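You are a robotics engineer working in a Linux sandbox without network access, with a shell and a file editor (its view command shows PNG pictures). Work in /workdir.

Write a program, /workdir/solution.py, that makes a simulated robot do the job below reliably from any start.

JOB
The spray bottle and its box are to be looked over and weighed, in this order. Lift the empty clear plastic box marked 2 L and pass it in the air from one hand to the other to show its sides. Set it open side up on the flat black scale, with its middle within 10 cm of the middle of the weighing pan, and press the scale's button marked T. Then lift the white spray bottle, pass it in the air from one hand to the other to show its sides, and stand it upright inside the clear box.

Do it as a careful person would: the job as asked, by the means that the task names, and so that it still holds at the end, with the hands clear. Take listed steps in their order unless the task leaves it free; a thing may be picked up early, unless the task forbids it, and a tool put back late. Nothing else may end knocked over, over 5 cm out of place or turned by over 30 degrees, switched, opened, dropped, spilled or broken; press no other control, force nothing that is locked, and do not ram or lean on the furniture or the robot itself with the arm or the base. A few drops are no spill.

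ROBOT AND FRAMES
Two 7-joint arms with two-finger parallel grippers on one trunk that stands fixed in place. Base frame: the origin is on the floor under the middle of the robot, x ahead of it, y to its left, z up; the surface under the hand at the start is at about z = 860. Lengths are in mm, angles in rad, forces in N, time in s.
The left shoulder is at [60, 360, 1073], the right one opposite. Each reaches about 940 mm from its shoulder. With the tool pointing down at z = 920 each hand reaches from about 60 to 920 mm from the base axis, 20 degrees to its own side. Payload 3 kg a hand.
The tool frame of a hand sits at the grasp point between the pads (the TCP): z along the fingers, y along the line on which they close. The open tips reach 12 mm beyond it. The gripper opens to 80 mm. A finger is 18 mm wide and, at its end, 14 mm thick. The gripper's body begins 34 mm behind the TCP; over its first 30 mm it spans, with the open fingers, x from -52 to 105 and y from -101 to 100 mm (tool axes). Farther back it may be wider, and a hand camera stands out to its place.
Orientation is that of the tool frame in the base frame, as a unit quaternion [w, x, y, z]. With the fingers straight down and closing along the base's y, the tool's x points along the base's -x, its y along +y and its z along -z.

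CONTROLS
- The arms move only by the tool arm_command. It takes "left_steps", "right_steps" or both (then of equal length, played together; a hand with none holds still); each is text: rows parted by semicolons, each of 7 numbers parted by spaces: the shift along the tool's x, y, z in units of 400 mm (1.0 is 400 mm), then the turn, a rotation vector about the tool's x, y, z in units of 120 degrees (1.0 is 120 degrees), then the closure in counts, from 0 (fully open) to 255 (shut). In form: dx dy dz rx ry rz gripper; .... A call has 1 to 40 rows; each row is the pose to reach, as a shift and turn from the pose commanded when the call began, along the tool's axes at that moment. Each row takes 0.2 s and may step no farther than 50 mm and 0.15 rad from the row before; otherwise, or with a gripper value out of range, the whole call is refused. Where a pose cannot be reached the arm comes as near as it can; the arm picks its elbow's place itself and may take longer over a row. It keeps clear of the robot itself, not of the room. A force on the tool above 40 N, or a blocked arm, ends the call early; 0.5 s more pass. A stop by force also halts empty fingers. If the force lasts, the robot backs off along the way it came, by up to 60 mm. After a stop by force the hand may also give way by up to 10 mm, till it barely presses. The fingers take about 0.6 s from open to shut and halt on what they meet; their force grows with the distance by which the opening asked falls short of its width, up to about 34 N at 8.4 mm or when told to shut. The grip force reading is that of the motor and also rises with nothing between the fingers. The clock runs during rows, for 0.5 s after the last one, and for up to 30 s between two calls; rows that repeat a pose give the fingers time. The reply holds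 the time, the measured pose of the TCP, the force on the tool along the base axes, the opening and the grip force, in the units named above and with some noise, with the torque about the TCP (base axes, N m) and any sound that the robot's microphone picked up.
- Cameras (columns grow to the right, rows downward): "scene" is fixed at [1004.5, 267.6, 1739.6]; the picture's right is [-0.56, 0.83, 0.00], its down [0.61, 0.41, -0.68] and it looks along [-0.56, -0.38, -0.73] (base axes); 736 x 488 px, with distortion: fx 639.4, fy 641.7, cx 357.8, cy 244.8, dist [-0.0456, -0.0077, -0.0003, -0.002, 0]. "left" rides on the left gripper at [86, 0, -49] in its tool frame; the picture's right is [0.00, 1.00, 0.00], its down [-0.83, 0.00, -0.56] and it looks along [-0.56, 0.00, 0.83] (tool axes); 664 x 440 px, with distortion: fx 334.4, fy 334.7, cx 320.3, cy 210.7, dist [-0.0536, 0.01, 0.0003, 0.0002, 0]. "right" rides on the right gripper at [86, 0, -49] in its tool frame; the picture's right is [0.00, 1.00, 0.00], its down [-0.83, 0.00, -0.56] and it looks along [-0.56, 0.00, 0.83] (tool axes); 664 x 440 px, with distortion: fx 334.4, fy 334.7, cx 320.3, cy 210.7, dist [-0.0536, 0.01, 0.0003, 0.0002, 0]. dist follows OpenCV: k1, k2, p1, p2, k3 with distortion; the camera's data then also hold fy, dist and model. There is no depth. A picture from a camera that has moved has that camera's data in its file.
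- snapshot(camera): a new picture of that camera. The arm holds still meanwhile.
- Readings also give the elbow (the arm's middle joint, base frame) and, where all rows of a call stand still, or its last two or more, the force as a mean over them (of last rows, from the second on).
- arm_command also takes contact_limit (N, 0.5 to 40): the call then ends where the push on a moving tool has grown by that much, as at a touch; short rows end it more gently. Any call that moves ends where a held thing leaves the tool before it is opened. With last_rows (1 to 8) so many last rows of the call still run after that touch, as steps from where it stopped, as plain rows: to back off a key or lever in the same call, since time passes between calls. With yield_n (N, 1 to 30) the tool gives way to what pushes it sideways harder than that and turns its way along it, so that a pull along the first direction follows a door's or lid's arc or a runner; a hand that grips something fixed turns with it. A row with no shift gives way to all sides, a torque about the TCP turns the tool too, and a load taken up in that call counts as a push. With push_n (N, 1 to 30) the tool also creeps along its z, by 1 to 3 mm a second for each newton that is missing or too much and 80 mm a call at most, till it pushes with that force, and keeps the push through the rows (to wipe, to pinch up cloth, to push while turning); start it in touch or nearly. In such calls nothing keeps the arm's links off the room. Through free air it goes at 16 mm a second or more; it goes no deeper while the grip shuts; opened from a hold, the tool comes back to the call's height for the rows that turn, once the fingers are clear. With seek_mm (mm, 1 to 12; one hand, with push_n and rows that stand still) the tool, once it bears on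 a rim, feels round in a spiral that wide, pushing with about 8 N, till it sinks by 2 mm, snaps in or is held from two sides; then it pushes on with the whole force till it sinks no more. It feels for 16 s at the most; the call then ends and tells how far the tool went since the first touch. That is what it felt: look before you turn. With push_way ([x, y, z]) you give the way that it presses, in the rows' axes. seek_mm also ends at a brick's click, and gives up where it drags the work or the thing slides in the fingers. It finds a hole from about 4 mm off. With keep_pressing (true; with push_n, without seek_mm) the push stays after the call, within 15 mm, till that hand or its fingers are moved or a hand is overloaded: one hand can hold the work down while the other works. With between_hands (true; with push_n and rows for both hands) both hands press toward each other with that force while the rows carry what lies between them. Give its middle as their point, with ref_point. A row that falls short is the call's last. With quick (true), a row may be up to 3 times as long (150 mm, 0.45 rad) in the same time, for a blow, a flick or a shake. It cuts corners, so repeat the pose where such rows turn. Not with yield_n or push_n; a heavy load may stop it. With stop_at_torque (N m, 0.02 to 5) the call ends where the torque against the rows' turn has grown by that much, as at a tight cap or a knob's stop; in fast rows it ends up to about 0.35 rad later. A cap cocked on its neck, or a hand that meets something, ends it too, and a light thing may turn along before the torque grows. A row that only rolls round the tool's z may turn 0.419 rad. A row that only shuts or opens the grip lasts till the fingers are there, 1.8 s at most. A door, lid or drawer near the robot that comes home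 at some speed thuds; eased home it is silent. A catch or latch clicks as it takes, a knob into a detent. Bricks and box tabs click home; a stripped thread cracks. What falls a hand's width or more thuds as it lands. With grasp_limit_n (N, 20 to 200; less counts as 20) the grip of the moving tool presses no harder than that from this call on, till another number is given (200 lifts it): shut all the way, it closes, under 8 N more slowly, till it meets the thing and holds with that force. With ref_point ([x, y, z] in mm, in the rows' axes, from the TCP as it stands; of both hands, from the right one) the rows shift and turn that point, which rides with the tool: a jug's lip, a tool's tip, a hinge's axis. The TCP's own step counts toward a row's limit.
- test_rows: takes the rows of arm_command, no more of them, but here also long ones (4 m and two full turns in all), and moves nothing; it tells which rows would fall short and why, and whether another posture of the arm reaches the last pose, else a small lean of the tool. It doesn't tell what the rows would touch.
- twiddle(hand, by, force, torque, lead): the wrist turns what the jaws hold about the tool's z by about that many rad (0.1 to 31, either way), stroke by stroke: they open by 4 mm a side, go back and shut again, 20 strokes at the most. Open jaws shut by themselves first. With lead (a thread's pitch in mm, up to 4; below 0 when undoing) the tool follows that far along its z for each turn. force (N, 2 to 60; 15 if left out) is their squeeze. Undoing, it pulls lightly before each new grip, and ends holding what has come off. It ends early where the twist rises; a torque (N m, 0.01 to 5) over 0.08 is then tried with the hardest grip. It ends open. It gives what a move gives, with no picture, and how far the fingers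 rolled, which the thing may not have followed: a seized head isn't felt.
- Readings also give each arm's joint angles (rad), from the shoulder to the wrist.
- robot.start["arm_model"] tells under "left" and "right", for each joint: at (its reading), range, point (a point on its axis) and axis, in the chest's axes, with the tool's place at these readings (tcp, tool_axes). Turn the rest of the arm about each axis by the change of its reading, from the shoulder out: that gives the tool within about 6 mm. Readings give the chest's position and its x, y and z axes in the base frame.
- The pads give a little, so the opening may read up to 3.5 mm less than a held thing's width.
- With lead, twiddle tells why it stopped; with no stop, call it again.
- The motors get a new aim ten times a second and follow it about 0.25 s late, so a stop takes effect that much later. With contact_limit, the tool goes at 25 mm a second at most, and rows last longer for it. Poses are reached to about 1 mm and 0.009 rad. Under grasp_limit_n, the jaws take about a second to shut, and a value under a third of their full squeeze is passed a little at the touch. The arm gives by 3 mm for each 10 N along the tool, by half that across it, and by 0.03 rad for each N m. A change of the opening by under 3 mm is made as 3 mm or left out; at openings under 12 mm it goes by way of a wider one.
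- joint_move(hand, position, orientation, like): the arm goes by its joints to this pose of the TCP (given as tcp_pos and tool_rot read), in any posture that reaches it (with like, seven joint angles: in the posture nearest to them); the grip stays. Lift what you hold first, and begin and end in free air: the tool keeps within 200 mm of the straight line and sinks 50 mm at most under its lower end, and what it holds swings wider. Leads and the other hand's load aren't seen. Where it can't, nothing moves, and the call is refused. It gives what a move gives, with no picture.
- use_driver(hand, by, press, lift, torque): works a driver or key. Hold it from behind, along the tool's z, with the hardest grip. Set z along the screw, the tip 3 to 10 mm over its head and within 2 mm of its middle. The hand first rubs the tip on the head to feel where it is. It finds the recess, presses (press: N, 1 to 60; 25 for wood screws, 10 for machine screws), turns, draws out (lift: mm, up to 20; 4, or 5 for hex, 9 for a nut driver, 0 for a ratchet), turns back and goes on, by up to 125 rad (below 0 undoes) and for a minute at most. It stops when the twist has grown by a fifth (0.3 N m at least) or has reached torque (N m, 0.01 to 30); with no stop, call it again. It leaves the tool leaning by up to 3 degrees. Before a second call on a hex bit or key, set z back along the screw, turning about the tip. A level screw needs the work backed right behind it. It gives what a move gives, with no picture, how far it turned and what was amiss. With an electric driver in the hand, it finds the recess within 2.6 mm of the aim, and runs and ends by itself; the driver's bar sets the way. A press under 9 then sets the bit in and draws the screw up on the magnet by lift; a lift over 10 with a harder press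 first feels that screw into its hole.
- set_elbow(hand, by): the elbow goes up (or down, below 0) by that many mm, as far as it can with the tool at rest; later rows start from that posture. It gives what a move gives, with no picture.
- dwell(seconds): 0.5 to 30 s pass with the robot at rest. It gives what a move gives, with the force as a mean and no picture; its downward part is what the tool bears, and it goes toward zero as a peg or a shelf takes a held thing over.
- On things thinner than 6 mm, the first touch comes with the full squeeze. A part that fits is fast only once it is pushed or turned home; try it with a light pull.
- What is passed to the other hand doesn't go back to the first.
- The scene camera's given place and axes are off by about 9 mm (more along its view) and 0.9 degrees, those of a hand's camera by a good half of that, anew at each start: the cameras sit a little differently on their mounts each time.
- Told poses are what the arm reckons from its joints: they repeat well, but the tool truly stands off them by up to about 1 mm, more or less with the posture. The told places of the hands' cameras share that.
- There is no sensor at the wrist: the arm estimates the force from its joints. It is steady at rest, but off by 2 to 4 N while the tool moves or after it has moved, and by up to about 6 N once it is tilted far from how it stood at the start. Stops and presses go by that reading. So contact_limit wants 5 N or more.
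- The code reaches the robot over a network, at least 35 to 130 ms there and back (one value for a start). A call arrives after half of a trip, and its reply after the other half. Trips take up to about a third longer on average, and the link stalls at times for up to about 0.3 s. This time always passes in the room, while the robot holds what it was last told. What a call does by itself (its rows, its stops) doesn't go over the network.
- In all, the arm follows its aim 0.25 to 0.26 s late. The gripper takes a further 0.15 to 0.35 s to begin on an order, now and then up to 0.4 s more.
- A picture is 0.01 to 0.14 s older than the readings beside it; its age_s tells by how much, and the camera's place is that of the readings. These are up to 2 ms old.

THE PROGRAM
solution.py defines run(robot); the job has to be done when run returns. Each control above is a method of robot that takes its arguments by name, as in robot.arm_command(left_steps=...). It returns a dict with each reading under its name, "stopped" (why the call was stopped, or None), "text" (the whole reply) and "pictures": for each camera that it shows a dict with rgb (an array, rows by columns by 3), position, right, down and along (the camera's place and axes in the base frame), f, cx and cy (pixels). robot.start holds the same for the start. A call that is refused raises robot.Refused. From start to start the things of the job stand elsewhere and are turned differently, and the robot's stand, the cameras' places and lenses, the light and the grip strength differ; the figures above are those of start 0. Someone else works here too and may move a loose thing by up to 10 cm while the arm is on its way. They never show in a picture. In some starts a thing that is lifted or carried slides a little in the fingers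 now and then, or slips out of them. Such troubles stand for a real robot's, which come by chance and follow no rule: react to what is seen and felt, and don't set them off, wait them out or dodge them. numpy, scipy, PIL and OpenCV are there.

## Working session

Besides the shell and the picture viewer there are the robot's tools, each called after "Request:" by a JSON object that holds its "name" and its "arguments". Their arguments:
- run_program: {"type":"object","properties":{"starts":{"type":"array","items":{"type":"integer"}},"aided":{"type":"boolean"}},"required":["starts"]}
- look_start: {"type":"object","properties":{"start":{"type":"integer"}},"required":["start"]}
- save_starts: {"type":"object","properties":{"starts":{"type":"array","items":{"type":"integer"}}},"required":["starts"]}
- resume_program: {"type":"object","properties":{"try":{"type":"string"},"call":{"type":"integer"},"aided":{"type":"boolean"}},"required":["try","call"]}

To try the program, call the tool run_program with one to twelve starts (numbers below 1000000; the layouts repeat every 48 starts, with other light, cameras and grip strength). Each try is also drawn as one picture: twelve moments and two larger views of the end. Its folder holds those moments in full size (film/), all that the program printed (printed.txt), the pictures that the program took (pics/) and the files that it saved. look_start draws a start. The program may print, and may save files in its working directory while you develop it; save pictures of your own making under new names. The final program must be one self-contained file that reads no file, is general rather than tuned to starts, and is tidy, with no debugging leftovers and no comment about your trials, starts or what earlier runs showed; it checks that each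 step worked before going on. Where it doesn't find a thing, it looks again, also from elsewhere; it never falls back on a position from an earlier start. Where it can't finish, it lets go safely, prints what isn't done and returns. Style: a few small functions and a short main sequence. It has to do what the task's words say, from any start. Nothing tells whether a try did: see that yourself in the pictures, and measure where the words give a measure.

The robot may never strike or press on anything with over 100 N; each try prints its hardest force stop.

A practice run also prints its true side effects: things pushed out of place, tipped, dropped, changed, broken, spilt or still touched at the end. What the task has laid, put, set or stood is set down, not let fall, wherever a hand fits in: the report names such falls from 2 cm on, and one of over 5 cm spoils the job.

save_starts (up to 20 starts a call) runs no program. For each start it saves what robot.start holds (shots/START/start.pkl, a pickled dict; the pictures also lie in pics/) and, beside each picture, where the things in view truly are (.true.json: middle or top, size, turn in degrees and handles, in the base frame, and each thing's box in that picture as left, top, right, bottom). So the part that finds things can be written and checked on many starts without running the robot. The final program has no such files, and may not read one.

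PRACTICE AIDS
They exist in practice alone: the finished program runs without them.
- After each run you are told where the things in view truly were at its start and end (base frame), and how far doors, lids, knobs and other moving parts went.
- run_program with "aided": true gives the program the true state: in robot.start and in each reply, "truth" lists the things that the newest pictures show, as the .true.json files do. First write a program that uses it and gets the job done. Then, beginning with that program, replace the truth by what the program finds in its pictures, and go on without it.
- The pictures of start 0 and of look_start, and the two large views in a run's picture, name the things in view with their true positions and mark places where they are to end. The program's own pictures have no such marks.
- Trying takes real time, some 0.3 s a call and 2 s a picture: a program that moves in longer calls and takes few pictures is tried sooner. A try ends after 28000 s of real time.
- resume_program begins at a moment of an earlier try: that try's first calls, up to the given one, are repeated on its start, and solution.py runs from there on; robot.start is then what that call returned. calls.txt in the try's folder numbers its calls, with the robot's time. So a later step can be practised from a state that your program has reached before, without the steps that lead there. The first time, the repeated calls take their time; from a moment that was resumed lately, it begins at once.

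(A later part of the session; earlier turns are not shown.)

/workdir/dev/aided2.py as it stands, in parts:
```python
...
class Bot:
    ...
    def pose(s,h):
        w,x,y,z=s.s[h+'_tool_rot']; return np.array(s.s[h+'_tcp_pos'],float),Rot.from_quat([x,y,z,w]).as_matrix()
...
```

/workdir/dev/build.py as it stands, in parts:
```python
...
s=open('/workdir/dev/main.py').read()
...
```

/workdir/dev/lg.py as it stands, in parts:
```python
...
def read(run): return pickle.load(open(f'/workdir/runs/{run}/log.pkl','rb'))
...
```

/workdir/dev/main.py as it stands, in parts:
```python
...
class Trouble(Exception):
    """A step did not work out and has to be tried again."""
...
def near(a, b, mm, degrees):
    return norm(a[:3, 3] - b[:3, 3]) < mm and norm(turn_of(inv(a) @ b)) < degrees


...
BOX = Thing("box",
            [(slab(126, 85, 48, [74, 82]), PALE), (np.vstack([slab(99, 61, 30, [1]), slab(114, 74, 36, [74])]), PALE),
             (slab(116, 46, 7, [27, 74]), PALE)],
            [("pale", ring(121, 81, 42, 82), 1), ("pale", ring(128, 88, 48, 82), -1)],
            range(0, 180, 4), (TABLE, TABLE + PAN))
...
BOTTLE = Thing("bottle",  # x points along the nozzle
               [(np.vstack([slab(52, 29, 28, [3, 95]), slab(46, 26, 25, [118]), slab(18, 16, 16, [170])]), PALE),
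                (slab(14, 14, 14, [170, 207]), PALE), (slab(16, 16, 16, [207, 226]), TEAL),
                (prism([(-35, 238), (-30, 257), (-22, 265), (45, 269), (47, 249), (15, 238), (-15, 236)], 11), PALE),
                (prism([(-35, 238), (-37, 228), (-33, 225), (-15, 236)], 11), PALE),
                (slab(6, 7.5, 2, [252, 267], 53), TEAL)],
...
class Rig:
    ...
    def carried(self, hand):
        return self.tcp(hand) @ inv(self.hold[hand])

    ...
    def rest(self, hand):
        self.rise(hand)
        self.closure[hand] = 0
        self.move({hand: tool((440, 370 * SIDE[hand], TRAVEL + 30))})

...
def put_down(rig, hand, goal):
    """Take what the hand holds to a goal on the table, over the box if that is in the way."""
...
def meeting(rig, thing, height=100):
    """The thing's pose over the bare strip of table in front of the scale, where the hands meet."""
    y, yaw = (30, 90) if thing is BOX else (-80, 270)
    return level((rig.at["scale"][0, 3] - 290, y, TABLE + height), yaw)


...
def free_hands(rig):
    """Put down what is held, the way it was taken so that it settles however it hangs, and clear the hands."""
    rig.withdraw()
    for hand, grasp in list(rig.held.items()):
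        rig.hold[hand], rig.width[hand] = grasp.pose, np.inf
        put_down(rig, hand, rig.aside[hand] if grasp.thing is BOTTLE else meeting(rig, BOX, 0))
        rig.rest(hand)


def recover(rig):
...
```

```bash
cd /workdir; sed -n 312,462p dev/main.py
```

```text
    inner, outer = sample(labels, lines[:, [REACH - 1, REACH + 3]], cv2.INTER_NEAREST).T
    clear = sample(view.clear, lines) > 0.99
    visible = (inner == label[:, 0]) & ((outer == 0) | (colour != PALE).any(1)) & clear[:, REACH + 1]
    shade = (sample(view.log, lines) * colour[:, None]).sum(2)
    strength = np.tanh(8 * np.maximum(shade[:, :-2] - shade[:, 2:], 0)) * clear[:, :-2] * clear[:, 2:]
    shifts = [((view.project(place(pose @ frame(d[:3], d[3:]), points)) - pixels) * normals).sum(1) for d in np.eye(6)]
    return np.column_stack(shifts)[visible], strength[visible], clear[:, REACH + 1].mean()


def support(strength):
    """How much stronger the edges are on an outline than beside it."""
    on, *beside = (strength[:, REACH + k - 2:REACH + k + 3].max(1).mean() for k in (0, -24, -16, -9, 9, 16, 24))
    return on - np.mean(beside)


def fit(views, thing, pose, spread=(9, 9, 0, 0, 0, 8), about=None):
    """Lay a thing's outline on the edges in the views; gives its pose, its support, and that in the fullest view.

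    spread is how far it may have shifted along and turned about the axes of the frame about.
    """
    about = pose if about is None else about
    own = inv(about) @ pose
    parts = [(place(own, corners), colour) for corners, colour in thing.parts]
    random, spread = np.random.default_rng(0), np.add(spread, 1e-4)
    scatter, moved = np.diag(spread ** 2), np.zeros(6)
    for blur in (7, 6, 5, 4, 3, 2.5, 2, 1.5, 1, 1, 1):
        found = [edges(view, parts, about) for view in views]
        shifts, strength = (np.vstack([each[k] for each in found]) for k in (0, 1))
        if len(shifts) < 45:
            return pose, 0, 0
        soft = gaussian_filter1d(strength, blur) * max(1, blur / 1.5)
        tries = random.multivariate_normal(np.zeros(6), scatter, 1500)
        columns = np.clip(np.int32(np.round(tries @ shifts.T)) + REACH, 0, 2 * REACH)
        score = soft[np.arange(len(soft)), columns].mean(1) - 0.003 * (((moved + tries) / spread) ** 2).sum(1)
        best = tries[np.argsort(-score)[:50]]
        step = best.mean(0)
        scatter, moved = 1.8 * np.cov(best.T) + np.outer(step, step) / 2, moved + step
        about = about @ frame(step[:3], step[3:])
    return about @ own, support(strength), max(support(rows) * share ** 2 for _, rows, share in found if len(rows))


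def lies_at(views, thing, known):
    """The refined pose of a thing if the views show it about where it was known, else None."""
    pose, backing, _ = fit(views, thing, known)
    return pose if backing > SEEN and near(pose, known, 14, 10) else None


def detect(views, thing, heights):
    """The pose of a standing thing anywhere in the views, or None."""
    fits = [fit(views, thing, pose) for height in heights if views for pose in candidates(views, thing, height)]
    pose, overall, fullest = max(fits, key=lambda f: f[1] + f[2], default=(None, 0, 0))
    return pose if overall > SEEN + 0.05 and fullest > SEEN + 0.12 else None


def bare_spot(views, wish):
    """The place near the wished one where the table is most evenly coloured."""
    disc = np.vstack([ring(r, r, r, 0) for r in range(10, 100, 15)])

    def clutter(spot):
        seen = [(view, view.project(spot + disc[None])) for view in views]
        spreads = [np.std(sample(view.log, pixels) @ PALE) for view, pixels in seen if sample(view.clear, pixels).all()]
        return min(spreads, default=0.3) + norm(spot - wish) / 500

    return min((wish + (x, y, 0) for x in (-40, 0, 40) for y in (-80, -40, 0, 40, 80)), key=clutter)


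def shows_weight(view, scale):
    """Whether the display has a figure in its first place, which is blank at zero."""
    face = np.array([[(x, y, PAN) for y in range(-25, 26)] for x in range(-112, -94)])
    shade = sample(view.log, view.project(place(scale, face)))[..., 1]
    return np.percentile(shade, 80) - np.percentile(shade[:, -7:], 15) > 0.15


# ---------------------------------------------------------------- moving

class Rig:
    """The robot, with what is known about the things and the job."""

    def __init__(self, robot):
        self.robot, self.state = robot, dict(robot.start)
        self.aim = {hand: self.tcp(hand) for hand in HANDS}
        self.closure = dict.fromkeys(HANDS, 0)
        self.mount = dict.fromkeys(HANDS, np.eye(4))
        self.held = {}   # hand -> Grasp
        self.hold = {}   # hand -> its pose in the frame of the held thing, as last seen
        self.width = {}  # hand -> its opening when it took hold
        self.at = {}     # name of a thing -> where it last stood
        self.aside = {}  # hand -> a place within its reach where the bottle is out of the way
        self.lost = []   # things that slipped out and have to be looked for
        self.done = set()

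    def tcp(self, hand):
        pose = frame(self.state[hand + "_tcp_pos"])
        pose[:3, :3] = Rotation.from_quat(np.roll(self.state[hand + "_tool_rot"], -1)).as_matrix()
        return pose

    def carried(self, hand):
        return self.tcp(hand) @ inv(self.hold[hand])

    def view(self, hand):
        picture = self.robot.snapshot(camera=hand)["pictures"][hand]
        return View(hand, picture, self.tcp(hand), self.state[hand + "_opening"], self.mount[hand])

    def send(self, paths, **options):
        """Play hand poses as rows; tells whether they ran to their end."""
        for hand, path in paths.items():
            steps = [inv(self.aim[hand]) @ pose for pose in path]
            rows = [" ".join(f"{v:.5f}" for v in (*step[:3, 3] / 400, *turn_of(step) / 120)) for step in steps]
            options[hand + "_steps"] = ";".join(f"{row} {self.closure[hand]}" for row in rows)
        self.state.update(self.robot.arm_command(**options))
        for hand, path in paths.items():
            arrived = not self.state["stopped"] and near(self.tcp(hand), path[-1], 3, 1.2)
            self.aim[hand] = path[-1] if arrived else self.tcp(hand)
        for hand, grasp in list(self.held.items()):
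            if self.state[hand + "_opening"] < grasp.widths[0] * 0.7:
                self.at[grasp.thing.name] = self.carried(hand)
                self.lost.append(self.held.pop(hand).thing)
                raise Trouble(f"the {grasp.thing.name} slipped out of the {hand} hand")
        return not self.state["stopped"]

    def move(self, goals, step=40, exact=(), **options):
        """Take hands to poses in eased rows. The exact hands have to arrive; only a contact limit may stop the move."""
        if all(near(self.aim[hand], goal, 1, 0.3) for hand, goal in goals.items()):
            return
        size = 0
        for hand, goal in goals.items():
            way = [between(hand, self.aim[hand], goal, share) for share in np.linspace(0, 1, 9)]
            for part in (inv(a) @ b for a, b in zip(way, way[1:])):
                size = max(size, 8 * norm(part[:3, 3]) / step, 8 * norm(turn_of(part)) / 7.3)
        count = int(np.ceil(size)) + 4
        pace = np.minimum(np.minimum(np.arange(1, count + 1), np.arange(count, 0, -1)), 3)
        shares = np.cumsum(pace) / pace.sum()
        calls = [{hand: [between(hand, self.aim[hand], goal, share) for share in shares[k:k + 22]]
                  for hand, goal in goals.items()} for k in range(0, count, 22)]
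        if not all(self.send(paths, **options) for paths in calls) and "contact_limit" not in options:
            raise Trouble(self.state["stopped"])
        for hand in exact:
            if not near(self.tcp(hand), goals[hand], 9, 4):
                raise Trouble(f"the {hand} hand did not get to its place")

    def jaws(self, hand, opening):
        if opening:
            self.held.pop(hand, None)
        self.closure[hand] = round(255 * (1 - opening / 80))
        self.send({hand: [self.aim[hand]] * 4})

    def close_on(self, hand, grasp, pose):
        """Go gently from just behind a grasp onto the thing at this pose and take hold of it."""
        self.move({hand: pose @ grasp.pose}, 15, [hand], contact_limit=14)
        self.jaws(hand, 0)
        if not grasp.widths[0] < self.state[hand + "_opening"] < grasp.widths[1]:
```

```bash
cd /workdir; head -30 runs/041_start226/printed.txt | cut -c1-220; echo ....; sed -n 78,100p runs/041_start226/calls.txt | cut -c1-200; cat dev/probe226.py; cat dev/faults.py; ls runs/041_start226
```

```text
Trouble while trying to pass the bottle from the right hand to the left: injected
  l 190.2 [ 439  370 1300] e1/0.5 Fz 0.1 op 80.0 q -0.0 -0.5 0.0 2.0 0.0 1.7 -0.0  
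Trouble while trying to pass the bottle from the right hand to the left: the bottle slipped out of the right hand
  r 192.4 [ 513 -566 1158] e0/0.0 Fz -0.9 op 80.0 q 0.4 -0.3 -0.9 2.0 0.2 1.3 -1.8  
  r 194.8 [ 496 -610 1268] e1/0.0 Fz -1.8 op 80.0 q 0.4 -0.2 -1.0 1.7 0.3 1.6 -1.8  
  r 198.4 [ 440 -369 1299] e1/0.4 Fz -1.1 op 80.0 q 0.1 -0.5 -0.1 2.0 -0.0 1.7 0.0  
  r 200.8 [ 438 -505 1320] e1/0.2 Fz -1.6 op 80.0 q -0.1 -0.3 -0.2 1.7 -0.0 1.9 0.2  
DETECT v0 bottle None ['0.16/0.16', '0.13/0.13', '0.13/0.13', '0.32/0.32', '0.16/0.16', '0.13/0.13', '0.11/0.10', '0.22/0.22'] true [496.0, -329.0, 913.0] y90.0 t89
  l 205.3 [ 479  330 1260] e1/0.7 Fz 0.8 op 80.0 q 0.1 -0.3 0.0 1.9 -0.1 1.7 -0.7  
  r 205.3 [ 480 -329 1259] e1/0.1 Fz -0.8 op 80.0 q 0.2 -0.3 -0.1 1.9 -0.2 1.7 -0.7  
  l 208.4 [ 470  230 1310] e0/0.4 Fz -0.4 op 80.0 q 0.1 -0.1 0.1 1.6 0.1 2.0 0.3  
  r 208.4 [ 470 -230 1310] e1/0.1 Fz 0.3 op 80.0 q 0.2 -0.1 0.1 1.6 0.1 2.0 0.3  
  l 211.4 [ 520  210 1230] e0/0.5 Fz 0.9 op 80.0 q 0.1 -0.2 0.2 1.8 0.2 1.6 1.0  
  r 211.4 [ 520 -209 1230] e1/0.3 Fz -1.7 op 80.0 q 0.1 -0.2 0.1 1.8 0.2 1.6 1.0  
DETECT v6 bottle None ['0.12/0.27', '0.12/0.28', '0.15/0.14', '0.08/0.09', '0.05/0.09', '0.15/0.14', '0.06/0.14', '0.12/0.19'] true [496.0, -329.0, 913.0] y90.0 t89
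  l 217.9 [ 560  480 1329] e1/0.4 Fz -0.8 op 80.0 q -0.1 0.1 -0.1 1.2 -0.1 2.0 -0.6  
  r 217.9 [ 560 -479 1330] e1/0.2 Fz -0.8 op 80.0 q -0.1 0.1 -0.1 1.2 -0.1 2.0 -0.6  
  l 221.1 [ 599  180 1339] e1/0.6 Fz -0.1 op 80.0 q 0.2 0.3 0.2 1.0 -0.1 2.0 -0.2  
  r 221.1 [ 599 -179 1339] e1/0.2 Fz 0.5 op 80.0 q 0.2 0.2 0.1 1.0 -0.1 2.0 -0.2  
  l 224.2 [ 400  260 1360] e0/0.5 Fz -1.1 op 80.0 q 0.1 -0.2 0.1 1.5 0.2 2.2 0.5  
  r 224.2 [ 400 -259 1358] e2/0.2 Fz -0.3 op 80.0 q 0.1 -0.3 0.0 1.6 0.2 2.2 0.5  
DETECT v12 bottle None ['0.14/0.16', '0.11/0.12', '0.12/0.11', '0.17/0.37', '0.07/0.13', '0.15/0.15', '0.16/0.15', '0.14/0.13'] true [496.0, -329.0, 913.0] y90.0 t89
Trouble while trying to pass the bottle from the right hand to the left: the bottle is not to be seen standing anywhere
  l 229.4 [ 440  370 1300] e1/0.4 Fz 0.5 op 80.0 q 0.1 -0.5 -0.1 2.0 -0.0 1.7 0.0  
  r 231.6 [ 440 -369 1300] e1/0.4 Fz -0.1 op 80.0 q 0.2 -0.5 -0.1 2.0 -0.1 1.7 0.0  
  r 234.0 [ 438 -504 1320] e1/0.3 Fz -0.5 op 80.0 q -0.0 -0.3 -0.3 1.7 -0.0 1.9 0.2  
DETECT v13 bottle None ['0.13/0.13', '0.15/0.15', '0.13/0.13', '0.32/0.32', '0.14/0.14', '0.12/0.12', '0.21/0.21', '0.23/0.23'] true [496.0, -329.0, 913.0] y90.0 t89
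  l 238.5 [ 480  330 1260] e1/0.6 Fz 1.4 op 80.0 q 0.2 -0.3 -0.1 1.9 -0.2 1.7 -0.7  
  r 238.5 [ 480 -330 1259] e1/0.4 Fz -0.9 op 80.0 q 0.3 -0.3 -0.1 1.9 -0.2 1.7 -0.7  
  l 241.5 [ 470  229 1310] e1/0.4 Fz -0.3 op 80.0 q 0.2 -0.1 0.1 1.6 0.1 2.0 0.3  
....
78 165.4 s arm_command
79 167.4 s arm_command
80 169.0 s arm_command
81 172.2 s arm_command
82 172.3 s snapshot
83 174.3 s arm_command
84 174.4 s snapshot
85 176.4 s arm_command
86 176.5 s snapshot
87 179.7 s arm_command
88 181.3 s arm_command
89 186.1 s arm_command
90 188.5 s arm_command
91 190.2 s arm_command
92 192.4 s arm_command
93 194.8 s arm_command
94 198.4 s arm_command
95 200.8 s arm_command
96 200.9 s snapshot
97 205.3 s arm_command
98 205.4 s snapshot
99 205.6 s snapshot
100 208.4 s arm_command

# ======== dev probe: go on from 036_start226, call 81
_init0=Rig.__init__
def _init(s,robot):
    _init0(s,robot)
    s.mount={'left':frame((2.15,3.03,8.36),(-0.18,0.22,-0.05)),'right':frame((0.18,2.33,4.36),(0.31,0.09,-0.06))}
    s.at={'scale':level((783,-150,860),0),'box':level((787,-116,878),126),'bottle':level((523,-550,860),250)}
    s.aside={'right':level((523,-550,860),250),'left':frame((0,300,0))@meeting(s,BOTTLE,0)}
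    s.held['right'],s.hold['right'],s.width['right'],s.closure['right']=HEAD_FRONT,HEAD_FRONT.pose,23.9,255
    s.done={survey,clear_way,pass_box,set_box,press_tare}
Rig.__init__=_init
_pb0=pass_bottle
def pass_bottle(rig):
    """pass the bottle from the right hand to the left"""
    if _ST.get('begun'): return _pb0(rig)
    _ST['begun']=1; pose=meeting(rig,BOTTLE)
    hand_over(rig,'right',HEAD_BACK,pose,viewpoint(place(pose,(0,0,160)),-45,30,370))
JOB=JOB[:5]+(pass_bottle,)+JOB[6:]
_chk0=check_hold
def check_hold(rig,hand,views):
    try: return _chk0(rig,hand,views)
    finally:
        d=inv(rig.held[hand].pose)@rig.hold[hand]; print('HOLD',np.round(rig.hold[hand][:3,3],1),'off %.1f mm'%norm(d[:3,3]),np.round(turn_of(d),1))

# ======== dev fault injection (practice only)
_F={454:('askew',),582:('set_box','right',1,'after'),480:('askew',),451:('box_off',),498:('pass_bottle','right',3,'after'),399:('always',),472:('stand_bottle','left',4,'after')}
_carry0,_cb0,_ch0,_run1=Rig.carry,check_box,check_hold,run
_N={}
def _drop(s,hand):
    print('INJECT drop',hand)
    s.state.update(s.robot.arm_command(**{hand+'_steps':';'.join(['0 0 0 0 0 0 110']*4+['0 0 0 0 0 0 255']*4)}))
    s.send({hand:[s.aim[hand]]})
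def _carry(s,hand,*a,**k):
    f=_ST.get('fault') or ('',); hit=False
    if f[:2]==(_ST['step'],hand):
        _N['n']=_N.get('n',0)+1; hit=_N['n']==f[2]
    if hit and f[3]=='before': _drop(s,hand)
    _carry0(s,hand,*a,**k)
    if hit and f[3]=='after': _drop(s,hand)
Rig.carry=_carry
def check_box(rig,views):
    if _ST.get('fault')==('box_off',) and _ST['step']=='stand_bottle':
        _ST['fault']=None; print('INJECT box off'); rig.done-={set_box,press_tare}; raise Trouble('injected')
    _cb0(rig,views)
def check_hold(rig,hand,views):
    ok=_ch0(rig,hand,views)
    if _ST.get('fault')==('askew',):
        k=_ST['step']; _N[k]=_N.get(k,0)+1
        if _N[k]==1 or (k=='stand_bottle' and _N[k]==3): raise Trouble('injected askew')
    if _ST.get('fault')==('always',) and _ST['step']=='set_box': raise Trouble('injected always')
    return ok
def run(robot):
    for t in robot.start.get('truth',[]):
        if t['name']=='finished parts box': _ST['fault']=_F.get(round(t['centre'][0]))
    print('FAULT',_ST.get('fault')); _run1(robot)
calls.txt
film
film.png
log.pkl
pics
printed.txt
solution.py
```

```bash
cd /workdir; cat dev/build.py; cat dev/stat.py; cat dev/sheet.py
```

```text
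import sys
s=open('/workdir/dev/main.py').read()
if len(sys.argv)>1: s+=open('/workdir/dev/wrap.py').read()
open('/workdir/solution.py','w').write(s)
import sys,glob,re,collections,numpy as np
rows=collections.defaultdict(list)
for pre in sys.argv[1:]:
  for f in sorted(glob.glob(f'/workdir/runs/{pre}*/printed.txt')):
    step='';cnt=collections.Counter(); tag=f.split('/')[-2]; last=None
    for l in open(f):
        if l.startswith('STEP'): step=l.split()[1]; cnt.clear()
        elif l.startswith('FIT'):
            w=l.split(); key=(step,w[2])
            if (w[1],w[2])!=last: cnt[key]+=1
            last=(w[1],w[2])
            q=float(re.search(r' q(-?[\d.]+)/',l).group(1)); e=re.search(r'ERR \[(.*)\]',l)
            e=np.abs([float(x) for x in e.group(1).split()]).max() if e else 0
            rows[key+(cnt[key],)].append((q,e,tag))
        elif re.match('Trouble|Not done|Could|Traceback',l) or (l.startswith('DETECT') and step!='survey'): print(tag,step,l[:150].rstrip())
        elif l.startswith('  ') and re.search(r'stopped|short',l) and 'TOUCH' not in l and l[2] in 'lr': print(tag,step,l[:200].rstrip())
for k,v in rows.items():
    lo=min(v); hi=max(v,key=lambda x:x[1])
    print('%-12s %-6s #%d n%2d qmed %.2f qmin %.2f(%s) emax %.1f(%s)'%(*k,len(v),np.median([x[0] for x in v]),lo[0],lo[2].split('start')[1],hi[1],hi[2].split('start')[1]))
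"""Contact sheet from a clean run: box pass view, display before/after T, bottle pass view, end view."""
import sys,glob,json,numpy as np,cv2
from PIL import Image
tiles=[]
for d in sorted(glob.glob(f'/workdir/runs/{sys.argv[1]}_*')):
    pics=sorted(glob.glob(d+'/pics/*.png')); info=[]
    for p in pics:
        j=json.load(open(p[:-4]+'.json')); info.append((p,np.array(j['position']),np.array(j['along'])))
    right=[i for i in info if i[0].endswith('right.png')]
    # the display views: right camera low and far out
    disp=[i for i in right if i[1][2]<1090 and i[1][0]>480]
    row=[]
    for i in (disp[0],disp[-1]):
        im=np.array(Image.open(i[0]).convert('RGB'))[120:300,280:500]; row.append(cv2.resize(im,(200,163),interpolation=cv2.INTER_AREA))
    t=np.hstack(row); cv2.putText(t,d.split('start')[1]+' n%d'%len(disp),(4,14),0,0.5,(255,0,0),2); tiles.append(t)
while len(tiles)%3: tiles.append(tiles[0]*0)
Image.fromarray(np.vstack([np.hstack(tiles[k:k+3]) for k in range(0,len(tiles),3)])).save('/workdir/out/a.png')
```

```bash
cd /workdir; ls runs | awk -F_ '{print $1}' | uniq -c | tr '\n' ';'; echo; grep -l "Trouble" runs/0[2-3]*/printed.txt | while read f; do echo "$f: $(grep -h '^Trouble' $f | cut -c1-140 | sed 's/Trouble while trying to //' | tr '\n' '|' | cut -c1-330)"; done
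```

```text
      1 004;      1 005;      1 006;      1 007;      1 008;     12 009;      1 010;      1 011;      6 012;      1 013;      6 014;     12 015;     10 016;     12 017;      7 018;     12 019;      1 020;      1 021;      1 022;      1 023;      7 024;      1 025;      1 026;      1 027;      1 028;      1 029;      1 030;      5 031;      6 032;      3 033;     12 034;     12 035;     12 036;      1 037;      1 038;      1 039;      1 040;      1 041;
runs/023_start93/printed.txt: pass the box from the left hand to the right: the box has tipped in the left hand|
runs/024_start75/printed.txt: pass the box from the left hand to the right: injected askew|set the box on the scale: injected askew|pass the bottle from the right hand to the left: injected askew|stand the bottle in the box: injected askew|stand the bottle in the box: injected askew|
runs/024_start76/printed.txt: set the box on the scale: the box slipped out of the right hand|
runs/024_start78/printed.txt: pass the box from the left hand to the right: injected askew|set the box on the scale: injected askew|pass the bottle from the right hand to the left: injected askew|stand the bottle in the box: injected askew|stand the bottle in the box: injected askew|
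runs/024_start79/printed.txt: stand the bottle in the box: injected|press T: the right hand did not get to its place|press T: the right hand did not get to its place|press T: the right hand did not get to its place|press T: the right hand did not get to its place|press T: the right hand did not get to its place|press T: the right hand did not get to its plac
runs/024_start80/printed.txt: pass the bottle from the right hand to the left: the bottle slipped out of the right hand|pass the bottle from the right hand to the left: the bottle slipped out of the right hand|pass the bottle from the right hand to the left: the bottle is not to be seen standing anywhere|pass the bottle from the right hand to the left: the b
runs/024_start81/printed.txt: set the box on the scale: injected always|set the box on the scale: injected always|set the box on the scale: injected always|set the box on the scale: injected always|set the box on the scale: injected always|set the box on the scale: injected always|set the box on the scale: injected always|set the box on the scale: injected a
runs/031_start10/printed.txt: pass the box from the left hand to the right: the right hand did not get to its place|pass the box from the left hand to the right: the right hand did not get to its place|pass the box from the left hand to the right: the right hand did not get to its place|pass the box from the left hand to the right: the right hand did not get
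runs/031_start24/printed.txt: pass the box from the left hand to the right: the right hand did not get to its place|pass the box from the left hand to the right: the right hand did not get to its place|pass the box from the left hand to the right: the right hand did not get to its place|pass the box from the left hand to the right: the right hand did not get
runs/031_start33/printed.txt: pass the box from the left hand to the right: the right hand did not get to its place|pass the box from the left hand to the right: the right hand did not get to its place|pass the box from the left hand to the right: the right hand did not get to its place|pass the box from the left hand to the right: the right hand did not get
runs/031_start47/printed.txt: pass the box from the left hand to the right: the right hand did not get to its place|pass the box from the left hand to the right: the right hand did not get to its place|pass the box from the left hand to the right: the right hand did not get to its place|pass the box from the left hand to the right: the right hand did not get
runs/031_start6/printed.txt: pass the box from the left hand to the right: the right hand did not get to its place|pass the box from the left hand to the right: the right hand did not get to its place|pass the box from the left hand to the right: the right hand did not get to its place|pass the box from the left hand to the right: the right hand did not get
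runs/033_start75/printed.txt: pass the box from the left hand to the right: injected askew|pass the box from the left hand to the right: the box slipped out of the left hand|set the box on the scale: injected askew|pass the bottle from the right hand to the left: injected askew|stand the bottle in the box: injected askew|stand the bottle in the box: injected
runs/033_start76/printed.txt: set the box on the scale: the box slipped out of the right hand|
runs/033_start79/printed.txt: stand the bottle in the box: injected|
runs/035_start214/printed.txt: stand the bottle out of the way to the scale: the bottle slipped out of the right hand|stand the bottle out of the way to the scale: the bottle slipped out of the right hand|pass the box from the left hand to the right: the box slipped out of the left hand|
runs/036_start226/printed.txt: pass the bottle from the right hand to the left: the bottle hangs askew in the right hand|pass the bottle from the right hand to the left: something is in the way under the bottle|pass the bottle from the right hand to the left: something is in the way under the bottle|pass the bottle from the right hand to the left: something i
runs/036_start227/printed.txt: pass the bottle from the right hand to the left: the bottle slipped out of the right hand|
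runs/036_start232/printed.txt: pass the box from the left hand to the right: the box has tipped in the left hand|
runs/037_start226/printed.txt: pass the bottle from the right hand to the left: the bottle hangs askew in the right hand|pass the bottle from the right hand to the left: something is in the way under the bottle|pass the bottle from the right hand to the left: something is in the way under the bottle|pass the bottle from the right hand to the left: something i
runs/039_start226/printed.txt: pass the bottle from the right hand to the left: injected|pass the bottle from the right hand to the left: the bottle slipped out of the right hand|pass the bottle from the right hand to the left: the bottle is not to be seen standing anywhere|pass the bottle from the right hand to the left: the bottle is not to be seen standing
```

```bash
cd /workdir; cp dev/main.py dev/main_v9.py; python3 - <<'E'
p='/workdir/dev/main.py'; s=open(p).read()
old='''        rig.hold[hand], rig.width[hand] = grasp.pose, np.inf
        put_down(rig, hand, rig.aside[hand] if grasp.thing is BOTTLE else meeting(rig, BOX, 0))
        rig.rest(hand)
'''
new='''        rig.hold[hand], rig.width[hand] = grasp.pose, np.inf
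        in_front = grasp.thing is BOX or near(rig.carried(hand), meeting(rig, BOTTLE), 60, 20)
        put_down(rig, hand, meeting(rig, grasp.thing, 0) if in_front else rig.aside[hand])
        rig.rest(hand)
'''
assert old in s; open(p,'w').write(s.replace(old,new))
E
python3 dev/build.py dev; cat dev/probe226.py >> solution.py; cat >> solution.py <<'E'
_chk1=check_hold
def check_hold(rig,hand,views):
    ok=_chk1(rig,hand,views)
    if not _ST.get('inj'):
        _ST['inj']=1; raise Trouble('injected')
    return ok
E
cat dev/wrap.py | head -60
```

```text
# ======== dev wrapper (not part of the final program)
import pickle as _pk, time as _tm
_LOG=[]; _TR={}; _ST={'step':''}
_NAMES={'box':'finished parts box','bottle':'spray bottle','scale':'bench scale pan'}
def _f(T): return '(%.0f %.0f %.0f y%.0f t%.1f)'%(*T[:3,3],heading(T[:,0]),np.degrees(np.arccos(min(1,abs(T[2,2])))))
def _true(name):
    t=_TR.get(_NAMES[name])
    if not t: return ''
    if name=='scale': return 'true %s'%t['top']
    return 'true %s y%s t%s'%(t['centre'],t['yaw'],t['tilt'])
def _centre(name,T): return place(T,{'box':(0,0,41),'bottle':(3.5,0,135),'scale':(0,0,18)}[name])
_send0,_fit0,_cal0,_run0,_det0=Rig.send,fit,calibrate,run,detect
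def _send(s,paths,**o):
    try: return _send0(s,paths,**o)
    finally:
        st=s.state
        for h,p in paths.items():
            d=inv(p[-1])@s.tcp(h)
            print(' ',h[0],st['t'],np.round(st[h+'_tcp_pos']).astype(int),'e%.0f/%.1f'%(norm(d[:3,3]),norm(turn_of(d))),'Fz',st[h+'_contact_force'][2],'op',st[h+'_opening'],'q',' '.join('%.1f'%q for q in st[h+'_joint angles']),o.get('contact_limit',''),(st['stopped'] or '').replace('the force on the tool changed by as much as was asked','TOUCH').split('; the commanded')[0])
        if 'heard' in st['text']: print('  HEARD',st['text'].split('heard')[-1][:80])
Rig.send=_send
def _view(s,hand):
    r=s.robot.snapshot(camera=hand); pic=r['pictures'][hand]
    _TR.clear(); _TR.update({t['name']:t for t in r.get('truth',[])})
    v=View(hand,pic,s.tcp(hand),s.state[hand+'_opening'],s.mount[hand]); v.n=len(_LOG)
    _LOG.append(dict(hand=hand,pic=pic,tcp=s.tcp(hand),opening=s.state[hand+'_opening'],mount=s.mount[hand],truth=dict(_TR),step=_ST['step'],fits=[]))
    return v
Rig.view=_view
def fit(views,thing,pose,*a,**k):
    T,q,n=_fit0(views,thing,pose,*a,**k)
    for v in views: _LOG[v.n]['fits'].append((thing.name,pose,T,q,n,a))
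    if not _ST.get('quiet'):
        t=_TR.get(_NAMES[thing.name]); e=''
        if t: e='ERR %s'%np.round(_centre(thing.name,T)-t.get('centre',t.get('top')),1)
        print('FIT v%d'%views[-1].n,thing.name,_f(pose),'->',_f(T),'q%.2f/%.2f'%(q,n),_true(thing.name),e)
    return T,q,n
def detect(views,thing,heights):
    if not views: return None
    _ST['quiet']=1; T=_det0(views,thing,heights); _ST['quiet']=0
    print('DETECT v%d'%views[-1].n,thing.name,None if T is None else _f(T),['%.2f/%.2f'%f[3:5] for f in _LOG[views[-1].n]['fits'] if f[0]==thing.name],_true(thing.name))
    return T
def calibrate(views):
    m=_cal0(views); print('CAL',[np.round(np.r_[m[h][:3,3],turn_of(m[h])],1).tolist() for h in HANDS])
    for v in views: _LOG[v.n]['mount']=m[v.hand]
    return m
def _named(f):
    def g(rig): _ST['step']=f.__name__; print('STEP',f.__name__); return f(rig)
    g.__doc__=f.__doc__; return g
JOB=tuple(_named(f) for f in JOB); survey,clear_way,pass_box,set_box,press_tare,pass_bottle,stand_bottle,check_end=JOB
def run(robot):
    try: _run0(robot)
    finally: _pk.dump(_LOG,open('log.pkl','wb')); print(' '*3000)
```

Request:
{"name": "resume_program", "arguments": {"try": "036_start226", "call": 81, "aided": true}}

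```text
start 226: the program ran to its end; ended at 305 s after 66 calls; force stops 0; side effects: none; picture: runs/042_start226/film.png
truly, at the start (base frame, mm): finished parts box middle [472.0, 138.0, 901.0], turned -63.0 degrees; bench scale pan top [783.0, -150.0, 878.0], turned -90.0 degrees; bench scale tare button middle [679.0, -205.0, 879.0], slid to -0.0 (shut 0.0, open 2.0); spray bottle middle [425.0, -212.0, 995.0], turned -82.0 degrees; tray top [472.0, 138.0, 864.0], turned -63.0 degrees; spray bottle trigger middle [420.0, -175.0, 1085.0], turned to -0.0 degrees (shut 0.0, open 20.0); thick printed peg middle [655.0, 105.0, 875.0], turned -90.0 degrees; printed peg middle [670.0, 155.0, 875.0], turned -90.0 degrees; printed hook middle [681.0, 34.0, 864.0], turned -140.0 degrees; printed hook middle [751.0, 121.0, 864.0], turned -65.0 degrees; index card middle [680.0, 285.0, 861.0], turned -94.0 degrees; printed test cube middle [760.0, 15.0, 870.0], turned -75.0 degrees; printed base plate middle [785.0, 265.0, 866.0], turned -86.0 degrees; print head middle [891.0, -451.0, 1080.0], slid to 90.0 (shut 0.0, open 100.0); filament scrap middle [683.0, -278.0, 861.0], turned -60.0 degrees; printer file button middle [752.0, -444.0, 889.0], slid to -0.0 (shut 0.0, open 2.0)
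truly, at the end (base frame, mm): finished parts box middle [787.0, -116.0, 919.0], turned -54.0 degrees; bench scale pan top [783.0, -150.0, 878.0], turned -90.0 degrees; bench scale tare button middle [679.0, -205.0, 879.0], slid to -0.0 (shut 0.0, open 2.0); spray bottle middle [778.0, -100.0, 1017.0], turned 134.0 degrees; tray top [787.0, -116.0, 882.0], turned -54.0 degrees
truly, parts that move: bench scale tare button slides from 0 (shut) to 2 (open) mm: -0 at the start, -0 to -0 on the way, -0 at the end; spray bottle trigger turns from 0 (shut) to 20 (open) degrees: -0 at the start, -0 to -0 on the way, -0 at the end; print head slides from 0 (shut) to 100 (open) mm: 90 at the start, 90 to 90 on the way, 90 at the end; printer file button slides from 0 (shut) to 2 (open) mm: -0 at the start, -0 to -0 on the way, -0 at the end; printer power switch turns from -11 (shut) to 11 (open) degrees: -11 at the start, -11 to -11 on the way, -11 at the end; printer print button slides from 0 (shut) to 2 (open) mm: -0 at the start, -0 to -0 on the way, -0 at the end; printer heat button slides from 0 (shut) to 2 (open) mm: -0 at the start, -0 to -0 on the way, -0 at the end; print bed slides from -32 (shut) to 32 (open) mm: 0 at the start, 0 to 0 on the way, 0 at the end
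```

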